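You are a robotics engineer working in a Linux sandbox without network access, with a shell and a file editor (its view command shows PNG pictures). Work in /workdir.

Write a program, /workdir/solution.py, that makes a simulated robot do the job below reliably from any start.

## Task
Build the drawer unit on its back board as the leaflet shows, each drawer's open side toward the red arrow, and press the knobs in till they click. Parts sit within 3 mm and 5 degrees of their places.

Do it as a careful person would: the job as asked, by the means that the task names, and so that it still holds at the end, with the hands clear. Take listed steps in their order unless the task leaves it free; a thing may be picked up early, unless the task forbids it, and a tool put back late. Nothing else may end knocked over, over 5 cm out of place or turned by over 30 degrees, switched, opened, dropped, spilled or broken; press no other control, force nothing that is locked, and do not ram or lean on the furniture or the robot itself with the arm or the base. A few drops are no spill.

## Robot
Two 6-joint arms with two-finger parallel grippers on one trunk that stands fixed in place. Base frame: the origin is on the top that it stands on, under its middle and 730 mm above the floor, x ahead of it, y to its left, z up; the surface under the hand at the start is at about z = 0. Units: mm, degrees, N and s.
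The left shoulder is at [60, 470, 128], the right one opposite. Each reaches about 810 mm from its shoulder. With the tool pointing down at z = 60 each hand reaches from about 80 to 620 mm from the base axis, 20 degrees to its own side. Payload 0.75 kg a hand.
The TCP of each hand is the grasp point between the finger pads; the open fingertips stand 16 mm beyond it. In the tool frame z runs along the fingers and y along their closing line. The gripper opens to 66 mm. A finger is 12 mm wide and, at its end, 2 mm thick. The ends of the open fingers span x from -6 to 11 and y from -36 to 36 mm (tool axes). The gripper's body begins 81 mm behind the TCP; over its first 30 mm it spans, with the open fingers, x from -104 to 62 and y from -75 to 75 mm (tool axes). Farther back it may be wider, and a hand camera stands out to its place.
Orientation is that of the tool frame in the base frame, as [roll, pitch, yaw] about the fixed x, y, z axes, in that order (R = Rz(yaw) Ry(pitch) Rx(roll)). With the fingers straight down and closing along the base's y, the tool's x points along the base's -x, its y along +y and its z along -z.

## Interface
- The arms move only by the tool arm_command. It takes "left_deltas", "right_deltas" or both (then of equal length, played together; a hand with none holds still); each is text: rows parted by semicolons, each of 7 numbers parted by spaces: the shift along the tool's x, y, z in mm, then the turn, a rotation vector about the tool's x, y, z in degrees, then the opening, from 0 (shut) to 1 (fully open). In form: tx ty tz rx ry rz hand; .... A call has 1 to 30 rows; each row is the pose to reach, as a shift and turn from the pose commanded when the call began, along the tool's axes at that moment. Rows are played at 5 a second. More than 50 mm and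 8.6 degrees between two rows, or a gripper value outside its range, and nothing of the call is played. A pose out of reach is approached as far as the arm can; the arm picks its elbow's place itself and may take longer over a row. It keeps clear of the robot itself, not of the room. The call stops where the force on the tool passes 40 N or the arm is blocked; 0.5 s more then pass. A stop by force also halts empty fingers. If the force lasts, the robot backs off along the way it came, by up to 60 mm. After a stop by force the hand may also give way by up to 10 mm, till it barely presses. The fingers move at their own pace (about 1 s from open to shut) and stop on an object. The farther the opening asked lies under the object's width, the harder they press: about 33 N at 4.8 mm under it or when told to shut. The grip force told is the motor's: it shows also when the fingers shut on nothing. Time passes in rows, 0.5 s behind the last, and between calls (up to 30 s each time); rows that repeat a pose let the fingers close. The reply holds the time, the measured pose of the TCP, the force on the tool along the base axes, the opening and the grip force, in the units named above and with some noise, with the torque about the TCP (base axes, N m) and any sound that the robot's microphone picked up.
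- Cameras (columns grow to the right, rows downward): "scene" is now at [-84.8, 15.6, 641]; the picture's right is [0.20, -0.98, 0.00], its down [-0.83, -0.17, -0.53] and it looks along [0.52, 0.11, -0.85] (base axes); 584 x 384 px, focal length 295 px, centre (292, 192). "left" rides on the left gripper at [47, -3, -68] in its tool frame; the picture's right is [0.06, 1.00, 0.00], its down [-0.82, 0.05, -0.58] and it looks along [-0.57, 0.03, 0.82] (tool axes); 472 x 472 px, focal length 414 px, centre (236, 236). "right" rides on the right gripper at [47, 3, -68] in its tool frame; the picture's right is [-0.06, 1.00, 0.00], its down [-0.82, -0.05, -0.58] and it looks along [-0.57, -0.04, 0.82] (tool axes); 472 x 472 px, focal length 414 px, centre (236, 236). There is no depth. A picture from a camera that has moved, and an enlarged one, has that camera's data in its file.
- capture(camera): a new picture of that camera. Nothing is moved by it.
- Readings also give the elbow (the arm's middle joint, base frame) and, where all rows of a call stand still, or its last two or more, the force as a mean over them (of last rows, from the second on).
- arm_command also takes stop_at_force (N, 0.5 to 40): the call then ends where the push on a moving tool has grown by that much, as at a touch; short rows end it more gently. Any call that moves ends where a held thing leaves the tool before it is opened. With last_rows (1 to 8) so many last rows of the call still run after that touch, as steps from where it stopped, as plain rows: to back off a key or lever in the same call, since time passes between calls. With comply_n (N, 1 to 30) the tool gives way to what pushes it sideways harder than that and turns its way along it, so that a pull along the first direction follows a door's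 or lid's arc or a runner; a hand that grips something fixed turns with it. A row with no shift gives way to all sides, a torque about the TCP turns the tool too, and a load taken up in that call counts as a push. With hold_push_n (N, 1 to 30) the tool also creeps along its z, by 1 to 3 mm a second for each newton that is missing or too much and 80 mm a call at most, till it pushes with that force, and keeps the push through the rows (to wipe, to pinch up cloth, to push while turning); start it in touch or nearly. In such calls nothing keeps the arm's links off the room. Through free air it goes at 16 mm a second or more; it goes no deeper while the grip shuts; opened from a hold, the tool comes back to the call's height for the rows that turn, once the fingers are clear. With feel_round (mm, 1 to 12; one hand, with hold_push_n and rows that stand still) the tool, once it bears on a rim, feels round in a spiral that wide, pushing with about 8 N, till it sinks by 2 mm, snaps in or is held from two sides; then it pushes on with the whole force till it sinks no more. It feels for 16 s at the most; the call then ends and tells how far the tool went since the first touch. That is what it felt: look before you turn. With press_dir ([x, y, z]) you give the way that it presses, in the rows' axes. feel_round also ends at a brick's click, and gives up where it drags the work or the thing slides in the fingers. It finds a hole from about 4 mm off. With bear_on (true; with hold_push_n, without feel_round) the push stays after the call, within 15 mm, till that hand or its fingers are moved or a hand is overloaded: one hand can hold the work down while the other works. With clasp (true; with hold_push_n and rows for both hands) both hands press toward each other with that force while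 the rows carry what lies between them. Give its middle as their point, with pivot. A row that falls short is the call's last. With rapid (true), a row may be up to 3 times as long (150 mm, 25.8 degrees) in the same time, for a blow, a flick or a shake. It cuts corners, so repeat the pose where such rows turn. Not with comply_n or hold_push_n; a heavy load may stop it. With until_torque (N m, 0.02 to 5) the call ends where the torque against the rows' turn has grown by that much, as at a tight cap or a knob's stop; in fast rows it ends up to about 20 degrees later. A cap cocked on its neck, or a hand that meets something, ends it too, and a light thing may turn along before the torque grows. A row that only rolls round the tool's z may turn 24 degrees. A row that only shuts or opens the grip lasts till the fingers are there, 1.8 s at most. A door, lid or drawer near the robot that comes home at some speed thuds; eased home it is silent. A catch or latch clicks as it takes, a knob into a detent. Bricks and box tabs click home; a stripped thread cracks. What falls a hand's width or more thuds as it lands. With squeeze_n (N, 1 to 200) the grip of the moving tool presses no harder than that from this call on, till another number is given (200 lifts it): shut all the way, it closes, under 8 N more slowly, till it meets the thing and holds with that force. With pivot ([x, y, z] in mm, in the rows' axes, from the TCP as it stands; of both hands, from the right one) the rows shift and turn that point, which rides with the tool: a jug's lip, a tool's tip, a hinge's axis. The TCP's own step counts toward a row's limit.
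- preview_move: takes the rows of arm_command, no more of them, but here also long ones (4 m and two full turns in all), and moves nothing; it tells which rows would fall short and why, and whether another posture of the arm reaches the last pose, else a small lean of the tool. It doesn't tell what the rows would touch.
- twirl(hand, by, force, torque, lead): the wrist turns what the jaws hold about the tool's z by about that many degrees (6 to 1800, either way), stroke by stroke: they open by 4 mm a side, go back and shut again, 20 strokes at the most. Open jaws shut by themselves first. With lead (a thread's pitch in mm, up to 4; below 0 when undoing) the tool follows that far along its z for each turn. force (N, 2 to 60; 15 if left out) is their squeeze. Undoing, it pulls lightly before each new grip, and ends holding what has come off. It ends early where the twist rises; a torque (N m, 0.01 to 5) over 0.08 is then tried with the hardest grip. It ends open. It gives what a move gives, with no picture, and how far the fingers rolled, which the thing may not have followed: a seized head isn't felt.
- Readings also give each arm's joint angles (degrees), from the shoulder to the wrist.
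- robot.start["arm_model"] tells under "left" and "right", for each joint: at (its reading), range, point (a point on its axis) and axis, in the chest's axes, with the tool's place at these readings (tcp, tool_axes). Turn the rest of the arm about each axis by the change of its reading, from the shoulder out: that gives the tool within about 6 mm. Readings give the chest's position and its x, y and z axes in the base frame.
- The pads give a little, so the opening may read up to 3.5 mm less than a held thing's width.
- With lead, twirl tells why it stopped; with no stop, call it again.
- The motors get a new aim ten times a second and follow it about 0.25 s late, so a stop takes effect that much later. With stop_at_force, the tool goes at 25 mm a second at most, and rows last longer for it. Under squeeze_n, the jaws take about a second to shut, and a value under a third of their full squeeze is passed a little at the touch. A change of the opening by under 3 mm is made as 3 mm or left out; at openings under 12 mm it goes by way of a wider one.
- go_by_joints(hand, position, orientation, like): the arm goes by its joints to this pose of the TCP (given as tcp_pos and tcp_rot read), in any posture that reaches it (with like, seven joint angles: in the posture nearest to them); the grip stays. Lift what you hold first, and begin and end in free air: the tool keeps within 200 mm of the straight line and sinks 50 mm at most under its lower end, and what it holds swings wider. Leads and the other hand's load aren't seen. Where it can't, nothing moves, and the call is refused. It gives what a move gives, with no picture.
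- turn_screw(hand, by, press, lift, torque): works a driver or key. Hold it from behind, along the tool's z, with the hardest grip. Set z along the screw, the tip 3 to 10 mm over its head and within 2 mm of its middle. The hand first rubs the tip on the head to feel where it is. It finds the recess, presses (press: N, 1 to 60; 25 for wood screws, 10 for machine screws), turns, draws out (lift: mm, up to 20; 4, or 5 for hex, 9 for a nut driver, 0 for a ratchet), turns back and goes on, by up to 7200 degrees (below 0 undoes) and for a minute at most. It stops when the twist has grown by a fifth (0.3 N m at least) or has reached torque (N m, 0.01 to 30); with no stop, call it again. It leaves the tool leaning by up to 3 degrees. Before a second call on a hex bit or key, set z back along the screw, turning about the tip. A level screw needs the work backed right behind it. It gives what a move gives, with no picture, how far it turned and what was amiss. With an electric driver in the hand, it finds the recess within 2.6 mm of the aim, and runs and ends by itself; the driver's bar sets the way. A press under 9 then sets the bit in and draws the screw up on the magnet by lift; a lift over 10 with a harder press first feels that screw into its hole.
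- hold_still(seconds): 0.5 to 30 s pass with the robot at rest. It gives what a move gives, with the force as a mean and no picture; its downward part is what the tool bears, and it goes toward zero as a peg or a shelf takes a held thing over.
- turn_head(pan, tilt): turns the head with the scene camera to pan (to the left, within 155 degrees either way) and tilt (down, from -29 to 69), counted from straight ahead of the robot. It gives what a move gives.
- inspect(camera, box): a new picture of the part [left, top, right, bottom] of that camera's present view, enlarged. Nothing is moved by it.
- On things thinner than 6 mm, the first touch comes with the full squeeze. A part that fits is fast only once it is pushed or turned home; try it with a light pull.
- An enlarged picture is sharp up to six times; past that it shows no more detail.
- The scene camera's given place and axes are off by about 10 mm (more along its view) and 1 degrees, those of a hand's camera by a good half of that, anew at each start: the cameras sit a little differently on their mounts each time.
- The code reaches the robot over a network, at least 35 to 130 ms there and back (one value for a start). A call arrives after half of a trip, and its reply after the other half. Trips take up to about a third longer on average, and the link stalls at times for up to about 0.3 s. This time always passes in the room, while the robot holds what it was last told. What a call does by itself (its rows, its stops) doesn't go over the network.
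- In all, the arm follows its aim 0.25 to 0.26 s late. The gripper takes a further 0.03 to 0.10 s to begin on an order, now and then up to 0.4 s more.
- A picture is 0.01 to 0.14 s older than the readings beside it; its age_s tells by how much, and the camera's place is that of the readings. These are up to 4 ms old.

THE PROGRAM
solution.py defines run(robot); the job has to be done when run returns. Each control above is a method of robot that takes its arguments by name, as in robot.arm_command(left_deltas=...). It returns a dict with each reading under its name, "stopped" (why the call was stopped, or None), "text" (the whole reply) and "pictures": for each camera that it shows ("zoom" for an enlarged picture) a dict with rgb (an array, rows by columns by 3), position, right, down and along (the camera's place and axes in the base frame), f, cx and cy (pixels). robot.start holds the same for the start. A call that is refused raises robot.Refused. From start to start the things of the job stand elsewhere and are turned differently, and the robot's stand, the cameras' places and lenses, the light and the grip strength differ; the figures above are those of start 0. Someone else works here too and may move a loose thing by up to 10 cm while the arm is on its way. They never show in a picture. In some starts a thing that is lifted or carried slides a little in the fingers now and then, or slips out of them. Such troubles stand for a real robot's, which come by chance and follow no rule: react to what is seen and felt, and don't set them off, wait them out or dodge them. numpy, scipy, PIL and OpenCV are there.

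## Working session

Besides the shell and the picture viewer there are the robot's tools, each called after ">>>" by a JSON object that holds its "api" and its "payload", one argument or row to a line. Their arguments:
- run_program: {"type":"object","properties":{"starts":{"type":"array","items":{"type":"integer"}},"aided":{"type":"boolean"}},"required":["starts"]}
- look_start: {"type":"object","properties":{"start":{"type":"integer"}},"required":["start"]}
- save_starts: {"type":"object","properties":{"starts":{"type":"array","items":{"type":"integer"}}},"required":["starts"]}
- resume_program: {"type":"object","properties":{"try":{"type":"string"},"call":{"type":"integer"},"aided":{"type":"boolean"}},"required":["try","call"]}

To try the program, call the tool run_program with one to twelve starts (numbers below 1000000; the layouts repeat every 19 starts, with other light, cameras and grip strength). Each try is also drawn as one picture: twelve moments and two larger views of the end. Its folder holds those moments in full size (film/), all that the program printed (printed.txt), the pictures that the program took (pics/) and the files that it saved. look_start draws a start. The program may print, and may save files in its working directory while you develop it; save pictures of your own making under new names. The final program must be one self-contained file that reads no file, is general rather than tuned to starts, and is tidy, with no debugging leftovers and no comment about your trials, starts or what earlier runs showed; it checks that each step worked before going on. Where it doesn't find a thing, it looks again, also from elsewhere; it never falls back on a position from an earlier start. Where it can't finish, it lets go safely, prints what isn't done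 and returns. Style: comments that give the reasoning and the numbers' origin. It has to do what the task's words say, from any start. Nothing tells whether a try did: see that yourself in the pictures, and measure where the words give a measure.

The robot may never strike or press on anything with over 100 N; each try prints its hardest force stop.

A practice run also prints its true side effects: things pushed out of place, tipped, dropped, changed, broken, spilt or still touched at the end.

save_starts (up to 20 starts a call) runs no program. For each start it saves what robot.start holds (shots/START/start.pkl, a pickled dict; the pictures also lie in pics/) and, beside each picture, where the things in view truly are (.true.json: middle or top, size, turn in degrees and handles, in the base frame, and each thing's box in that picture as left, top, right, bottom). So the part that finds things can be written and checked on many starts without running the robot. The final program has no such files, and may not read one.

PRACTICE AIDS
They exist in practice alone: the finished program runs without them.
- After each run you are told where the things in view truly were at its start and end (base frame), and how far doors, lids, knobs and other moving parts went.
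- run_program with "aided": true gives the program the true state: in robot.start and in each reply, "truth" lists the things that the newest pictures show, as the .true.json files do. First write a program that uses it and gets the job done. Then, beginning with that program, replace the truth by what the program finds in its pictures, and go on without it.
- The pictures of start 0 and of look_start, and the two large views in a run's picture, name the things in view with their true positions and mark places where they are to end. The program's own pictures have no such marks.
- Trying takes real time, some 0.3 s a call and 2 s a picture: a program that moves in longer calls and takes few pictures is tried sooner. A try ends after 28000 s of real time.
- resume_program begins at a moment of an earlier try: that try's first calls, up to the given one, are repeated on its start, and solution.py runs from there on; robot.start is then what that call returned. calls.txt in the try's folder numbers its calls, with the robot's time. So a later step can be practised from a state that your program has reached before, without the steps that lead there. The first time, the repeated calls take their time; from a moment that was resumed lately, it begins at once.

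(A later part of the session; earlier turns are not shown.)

View /workdir/tmp/a.png

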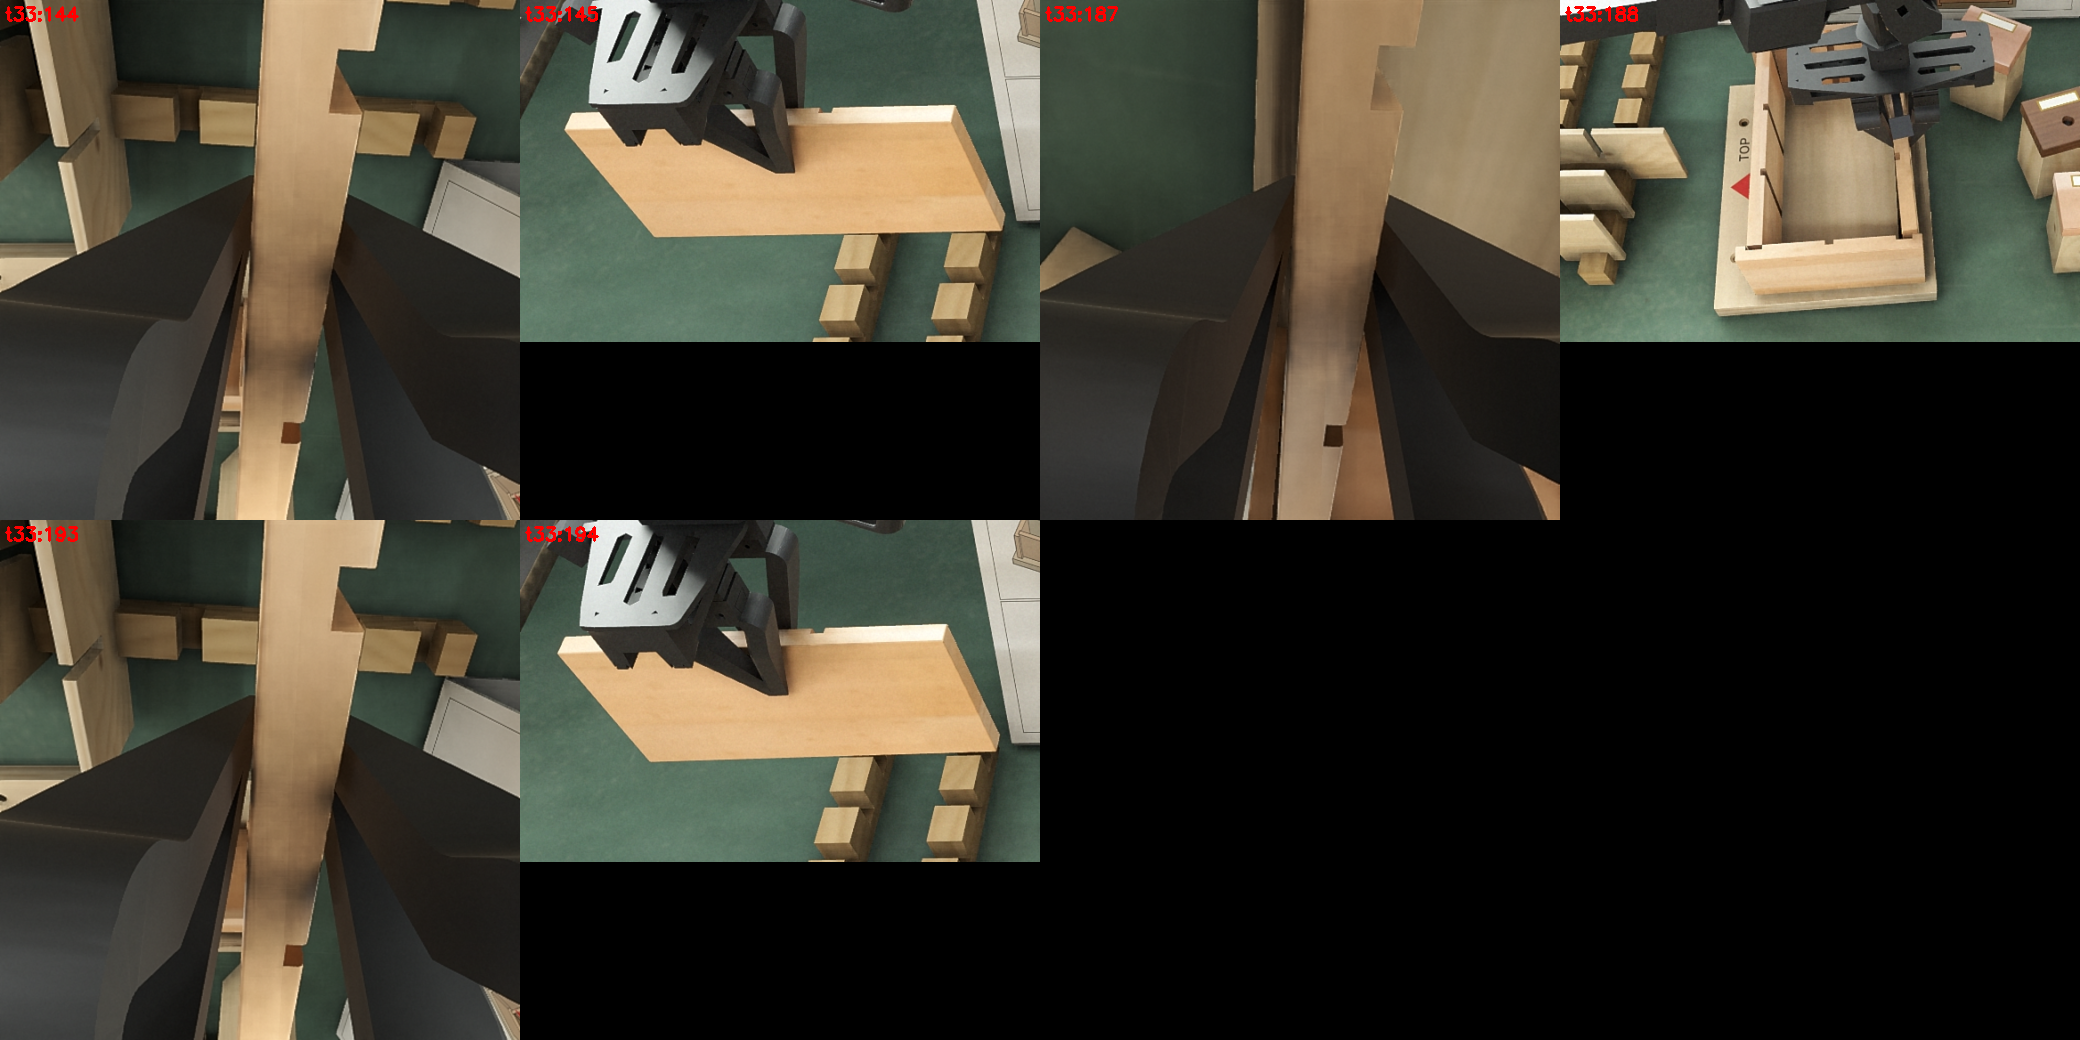

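```bash
cd /workdir && ls && wc -l src/* && cat build.sh && cat src/a_geom.py src/b_shapes.py
```

```text
__pycache__
build.sh
cal0.py
ck.py
devlib.py
devrec.py
dg.py
drops.py
dv.py
ed.py
exp.py
exp1.py
exp_drop.py
exp_m.py
fr.py
fr2.py
meas.py
mont.py
pfit.py
pics
rp.sh
runs
shots
slide.py
slips.py
sn.py
solution.py
src
srv0.py
srv1.py
srv2.py
start0
summ.py
t.py
t1.py
t10.py
t2.py
t3.py
t4.py
t5.py
t6.py
t7.py
t8.py
t9.py
tm.py
tmp
tw.py
vis0.py
    69 src/a_geom.py
   239 src/b_shapes.py
   265 src/c_vision.py
   255 src/d_arm.py
   274 src/e_rig.py
   160 src/f_find.py
   205 src/g_kinds.py
   209 src/h_survey.py
   210 src/i_plan.py
   407 src/j_job.py
    17 src/z_run.py
  2310 total
#!/bin/bash
# build.sh [exp.py]: with an argument, a development build
cd /workdir
if [ -n "$1" ]; then cat src/[a-y]_*.py devrec.py "$1" > solution.py; else cat src/[a-z]_*.py > solution.py; fi
python3 -m py_compile solution.py && wc -l solution.py
from collections import Counter, namedtuple
from functools import lru_cache
from itertools import product

import numpy as np
import cv2
from scipy.ndimage import gaussian_filter1d
from scipy.optimize import least_squares
from scipy.spatial.transform import Rotation

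# ---------------------------------------------------------------- poses
# A pose is a 4 x 4 matrix; lengths are in mm, angles in degrees.


def pose(position=(0, 0, 0), rotation=np.eye(3)):
    T = np.eye(4)
    T[:3, :3], T[:3, 3] = rotation, position
    return T


def shift(x=0.0, y=0.0, z=0.0):
    return pose((x, y, z))


def turn(x=0.0, y=0.0, z=0.0):
    """The pose of a rotation vector."""
    return pose(rotation=cv2.Rodrigues(np.radians([x, y, z]))[0])


def inv(T):
    return pose(-T[:3, :3].T @ T[:3, 3], T[:3, :3].T)


def apply(T, points):
    return np.asarray(points, float) @ T[:3, :3].T + T[:3, 3]


def to_step(T):
    """Shift and rotation vector of a pose, as six numbers."""
    return np.r_[T[:3, 3], Rotation.from_matrix(T[:3, :3]).as_rotvec(degrees=True)]


def from_step(step):
    return shift(*step[:3]) @ turn(*step[3:])


def unit(v):
    v = np.asarray(v, float)
    return v / np.maximum(np.linalg.norm(v, axis=-1, keepdims=True), 1e-12)


def wrap(angle):
    return (angle + 180.0) % 360.0 - 180.0


def heading(T):
    return np.degrees(np.arctan2(T[1, 0], T[0, 0]))


def lean(T):
    """How far the z axis of a pose stands off the vertical."""
    return np.degrees(np.arccos(np.clip(T[2, 2], -1, 1)))


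def flat(x, y, yaw, z=0.0):
    return shift(x, y, z) @ turn(z=yaw)


DOWN = turn(y=180)      # the tool pointing down, its camera looking along the base's x


# ---------------------------------------------------------------- the kit's shapes
class Shape:
    """The edges that a camera can see of a thing, and boxes that stand for its bulk."""

    def __init__(self):
        self.samples = np.zeros((0, 13))    # point, direction, the two faces' normals, rounding (-1: smooth)
        self.boxes = []

    def edge(self, a, b, first, second, rounding=0.0, margin=1.2, spacing=1.5):
        a, b = np.array(a, float), np.array(b, float)
        length = np.linalg.norm(b - a)
        margin = min(margin, 0.35 * length)
        along = np.linspace(margin, length - margin, max(5, int(length / spacing)))
        rest = np.r_[unit(b - a), first, second, rounding]
        rows = np.c_[a + along[:, None] * rest[:3], np.tile(rest, (len(along), 1))]
        self.samples = np.r_[self.samples, rows]
        return self

    def prism(self, outline, low, high, frame=np.eye(4), rounding=0.0):
        """The edges of an anticlockwise outline, drawn out along the frame's z."""
        corners = np.array(outline, float)
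        sides = unit(np.roll(corners, -1, 0) - corners)
        normals = np.c_[sides[:, 1], -sides[:, 0], 0 * sides[:, 0]] @ frame[:3, :3].T
        for i, (a, b) in enumerate(zip(corners, np.roll(corners, -1, 0))):
            for z, up in ((low, -1), (high, 1)):
                self.edge(apply(frame, [*a, z]), apply(frame, [*b, z]), normals[i], up * frame[:3, 2], rounding)
            if sides[i - 1, 0] * sides[i, 1] > sides[i - 1, 1] * sides[i, 0]:       # an outer corner
                self.edge(apply(frame, [*a, low]), apply(frame, [*a, high]), normals[i - 1], normals[i], rounding)
        return self

    def mark(self, outline, z):
        """A figure that is painted on a face that looks up."""
        for a, b in zip(outline, outline[1:] + outline[:1]):
            self.edge([*a, z], [*b, z], UP, UP, margin=0.8, spacing=1.0)
        return self

    def ring(self, x, y, z, radius, count=24):
        angles = np.radians(np.arange(count) * 360 / count)
        out, zero = np.c_[np.cos(angles), np.sin(angles), 0 * angles], np.zeros((count, 1))
        rows = np.c_[[x, y, z] + radius * out, np.cross(UP, out), zero + UP, zero + UP, zero]
        self.samples = np.r_[self.samples, rows]
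        return self

    def lathe(self, profile, count=36):
        """A body turned about z from (radius, z) corners. Its lengthwise edges count only as outlines."""
        corners = np.array(profile, float)
        sides = unit(np.diff(corners, axis=0))
        normals = np.r_[[-UP], np.c_[sides[:, 1], 0 * sides[:, 1], -sides[:, 0]], [UP]]
        points = np.c_[corners[:, 0], 0 * corners[:, 0], corners[:, 1]]
        section, before, after = Shape(), turn(z=-180 / count), turn(z=180 / count)
        for k, point in enumerate(points):
            if k and sides[k - 1, 1] > 0:
                section.edge(points[k - 1], point, apply(before, normals[k]), apply(after, normals[k]), -1, 0.5, 0.8)
            if np.cross(normals[k + 1], normals[k])[1] > 0:     # an outer corner
                section.samples = np.r_[section.samples, [[*point, 0, 1, 0, *normals[k], *normals[k + 1], 0]]]
        for k in range(count):
            turned = apply(turn(z=k * 360 / count), section.samples[:, :12].reshape(-1, 3)).reshape(-1, 12)
            self.samples = np.r_[self.samples, np.c_[turned, section.samples[:, 12]]]
        return self

    def box(self, low, high):
        self.boxes.append(np.sort(np.array([low, high], float), axis=0))
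        return self

    def block(self, x, y, low, high):
        return self.prism(rectangle(x, y), low, high, rounding=0.6).box([-x, -y, low], [x, y, high])

    def add(self, shape, T=np.eye(4)):
        """Takes in a shape that stands square to this one."""
        directions = (shape.samples[:, 3:12].reshape(-1, 3) @ T[:3, :3].T).reshape(-1, 9)
        self.samples = np.r_[self.samples, np.c_[apply(T, shape.samples[:, :3]), directions, shape.samples[:, 12]]]
        for box in shape.boxes:
            self.box(*apply(T, box))
        return self

    @lru_cache(maxsize=None)
    def corners(self):
        return np.array([[box[i, 0], box[j, 1], box[k, 2]] for box in self.boxes for i, j, k in np.ndindex(2, 2, 2)])

    @lru_cache(maxsize=None)
    def extents(self):
        """The middles and half sizes, as columns, of a box round the whole and then of each box."""
        boxes = np.array([[self.corners().min(0), self.corners().max(0)], *self.boxes])[..., None]
        return boxes.mean(1), np.ptp(boxes, axis=1) / 2

    @lru_cache(maxsize=None)
    def cloud(self, spacing=12.0):
        """Points all over the boxes' faces."""
        points = []
        for low, high in self.boxes:
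            counts = np.ceil((high - low) / spacing).astype(int)
            grid = np.indices(counts + 1).reshape(3, -1).T / counts
            points.append(low + (high - low) * grid[((grid == 0) | (grid == 1)).any(1)])
        return np.concatenate(points)


def rectangle(x, y, middle=(0, 0)):
    return [(middle[0] + i * x, middle[1] + j * y) for i, j in ((-1, -1), (1, -1), (1, 1), (-1, 1))]


UP = np.array([0.0, 0.0, 1.0])

# All sizes were measured on the kit's parts in enlarged pictures. The unit's frame lies on the back
# board's upper face, in the middle between the grooves: x along the cross boards, y toward the arrow.
BACK_THICK, GROOVE_DEPTH, WALL_TOP = 18.0, 8.0, 75.0
SIDE_X, CROSS_Y, DIVIDER_X = 99.0, 57.0, 32.0
PLAY = 0.25             # on each side of a board in its groove


def back_board_shape():
    shape = Shape().prism(rectangle(115, 92.5, (0, 12.5)), -BACK_THICK, 0, rounding=0.6)
    inner, outer, end = SIDE_X - 6 - PLAY, SIDE_X + 6 + PLAY, 71 + PLAY
    near, far = CROSS_Y - 6 - PLAY, CROSS_Y + 6 + PLAY
    for s in (1, -1):
        shape.edge([s * outer, -end, 0], [s * outer, end, 0], UP, [-s, 0, 0])
        shape.edge([s * inner, -near, 0], [s * inner, near, 0], UP, [s, 0, 0])
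        shape.edge([-inner, s * near, 0], [inner, s * near, 0], UP, [0, s, 0])
        shape.edge([-inner, s * far, 0], [inner, s * far, 0], UP, [0, -s, 0])
        for t in (1, -1):
            shape.edge([s * inner, t * end, 0], [s * outer, t * end, 0], UP, [0, -t, 0])
            shape.edge([s * inner, t * far, 0], [s * inner, t * end, 0], UP, [s, 0, 0])
        shape.box([s * outer, -80, -GROOVE_DEPTH], [s * 115, 105, 0])
        shape.box([-inner, s * far, -GROOVE_DEPTH], [inner, s * end, 0])
    shape.box([-115, end, -GROOVE_DEPTH], [115, 105, 0]).box([-115, -80, -GROOVE_DEPTH], [115, -end, 0])
    shape.box([-inner, -near, -GROOVE_DEPTH], [inner, near, 0])
    shape.box([-115, -80, -BACK_THICK], [115, 105, -GROOVE_DEPTH])
    return shape.mark([(-17.3, 76.5), (17.3, 76.5), (0, 97.7)], 0)


# A board's frame lies in the middle of its lower edge: x along it, z up, its grooves on the side of +y.
def grooved_shape(length, grooves):
    outline = [(-length / 2, -6), (length / 2, -6), (length / 2, 6)]
    for middle, width in sorted(grooves, reverse=True):
        a, b = middle + width / 2 + PLAY, middle - width / 2 - PLAY
        outline += [(a, 6), (a, 2.25), (b, 2.25), (b, 6)]
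    shape = Shape().prism(outline + [(-length / 2, 6)], 0, 83, rounding=0.6)
    ends = [p[0] for p in outline[2:] if p[1] == 6] + [-length / 2]
    for a, b in zip(ends[::2], ends[1::2]):
        shape.box([a, 2.25, 0], [b, 6, 83])
    return shape.box([-length / 2, -6, 0], [length / 2, 2.25, 83])


def divider_shape(length, slots, from_top):
    """A 6 mm board with slots through half its height."""
    half, lower, upper, shape = length / 2, [], [], Shape()
    cuts = [x + s * (3 + PLAY) for x in slots for s in (-1, 1)]
    for a, b in zip(cuts[::2], cuts[1::2]):
        if from_top:
            upper = [(b, 75), (b, 37.25), (a, 37.25), (a, 75)] + upper
        else:
            lower += [(a, 0), (a, 37.75), (b, 37.75), (b, 0)]
    for a, b in zip([-half] + cuts[1::2], cuts[::2] + [half]):
        shape.box([a, -3, 0], [b, 3, 75])
    shape.box([-half, -3, 0 if from_top else 37.75], [half, 3, 37.25 if from_top else 75])
    outline = [(-half, 0)] + lower + [(half, 0), (half, 75)] + upper + [(-half, 75)]
    return shape.prism(outline, -3, 3, turn(x=90), rounding=0.6)


BACK_BOARD = back_board_shape()
SIDE_BOARD = grooved_shape(142, [(-CROSS_Y, 12), (0, 6), (CROSS_Y, 12)])
CROSS_BOARD = grooved_shape(193, [(-DIVIDER_X, 6), (DIVIDER_X, 6)])
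LONG_DIVIDER = divider_shape(193, [-DIVIDER_X, DIVIDER_X], True)
SHORT_DIVIDER = divider_shape(109, [0], False)

# The rack holds the boards upright, 8 mm above the table and 41 mm apart.
RACK_ORDER = [("short divider", SHORT_DIVIDER)] * 2 + [("long divider", LONG_DIVIDER)] \
    + [("cross board", CROSS_BOARD)] * 2 + [("side board", SIDE_BOARD)] * 2
RACK_PLACES = [flat(41 * (k - 3), 0, -90, 8) for k in range(7)]
RACK = Shape()
for (_, board), place in zip(RACK_ORDER, RACK_PLACES):
    RACK.add(board, place)
RAIL_TOP = 26.0
RAILS = Shape()
SLOT_WALLS = [place[0, 3] + s * (board.corners()[:, 1].max() + 0.4) for (_, board), place in zip(RACK_ORDER, RACK_PLACES) for s in (-1, 1)]
for y in (-35, 35):
    RAILS.box([-145, y - 11, 0], [145, y + 11, 8])
    for a, b in zip([-145] + SLOT_WALLS[1::2], SLOT_WALLS[::2] + [145]):
        RAILS.mark(rectangle((b - a) / 2, 11, ((a + b) / 2, y)), RAIL_TOP).box([a, y - 11, 8], [b, y + 11, RAIL_TOP])

# A drawer stands on its back, with its front up; its label and its open side lie toward +y.
FRONT_LOW, FRONT_TOP, HOLE_Y = 75.5, 88.5, -5.0
DRAWER_FRONT = Shape().mark(rectangle(30.3, 25.3), FRONT_TOP).mark(rectangle(16.5, 4.05, (0, 16.65)), FRONT_TOP) \
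    .ring(0, HOLE_Y, FRONT_TOP, 5.1)
DRAWER = Shape().block(28.5, 23.5, 0, FRONT_LOW).block(30.5, 25.5, FRONT_LOW, FRONT_TOP) \
    .mark(rectangle(16.5, 4.05, (0, 16.65)), FRONT_TOP).ring(0, HOLE_Y, FRONT_TOP, 5.1) \
    .add(Shape().mark(rectangle(23.5, 35.25, (0, -40.25)), 23.5), turn(x=-90))        # the rim of its 5 mm walls

# A knob's frame lies at the tip of its 8 mm peg, z toward its head.
PEG, KNOB_TOP, KNOB_RADIUS = 8.0, 26.0, 9.0
KNOB = Shape().lathe([(3, 0), (4, 1), (4, 8), (6, 8), (5, 14), (8, 14), (9, 15), (9, 24), (7, 26)]) \
    .box([-6.3, -6.3, 15], [6.3, 6.3, 25]).box([-8.3, -3.4, 15], [8.3, 3.4, 25]).box([-3.4, -8.3, 15], [3.4, 8.3, 25]) \
    .box([-2.8, -2.8, 1], [2.8, 2.8, 15])
LYING = shift(z=KNOB_RADIUS) @ turn(y=-90) @ shift(z=-13)       # a knob on its side, its peg toward +x
KNOB_ABOUT_NECK = Shape().add(KNOB, shift(z=-15))

# In N, from the volumes of the wood and the brass.
WEIGHTS = {"side board": 0.65, "cross board": 0.85, "long divider": 0.4, "short divider": 0.2, "drawer": 0.6, "knob": 0.3}

# What stands about: the knobs' strip, the tray of the kit next door, the leaflet and the cameras' pole.
STRIP = Shape().block(145, 16, 0, 17)
for k in range(6):
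    STRIP.ring(50 * k - 125, 0, 17, 5.2)
TRAY = Shape().block(130, 55, 0, 23).box([-120, -45, 23], [120, 45, 42])
LEAFLET_LEAN = turn(y=30)
LEAFLET = Shape().prism(rectangle(0.5, 211, (0.5, 0)), 0, 305).box([0, -211, 0], [1, 211, 305])
POLE = Shape().box([-48, -48, 0], [48, 48, 20])
for z in range(0, 400, 80):         # it leans back to the head's axis, 160 mm behind its foot
    POLE.box([-45 - 0.27 * z, -25, z], [25 - 0.27 * z, 25, z + 80])


class Thing:
    def __init__(self, name, shape, T, colour=None, fallen=False):
        self.name, self.shape, self.T, self.colour, self.fallen = name, shape, T, colour, fallen

    @property
    def corners(self):
        return apply(self.T, self.shape.corners())


class Wall(Thing):
    """A side board in its groove: it goes with the unit, but leans outward at a touch."""

    def __init__(self, unit, place):
        self.unit, self.place = unit, place
        super().__init__("wall", SIDE_BOARD, self.seat)

    @property
    def seat(self):
        return self.unit.T @ self.place

    @property
    def T(self):
        return self.seat @ turn(x=self.lean)

    @T.setter
    def T(self, T):
        self.lean = to_step(inv(self.seat) @ T)[3]
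```

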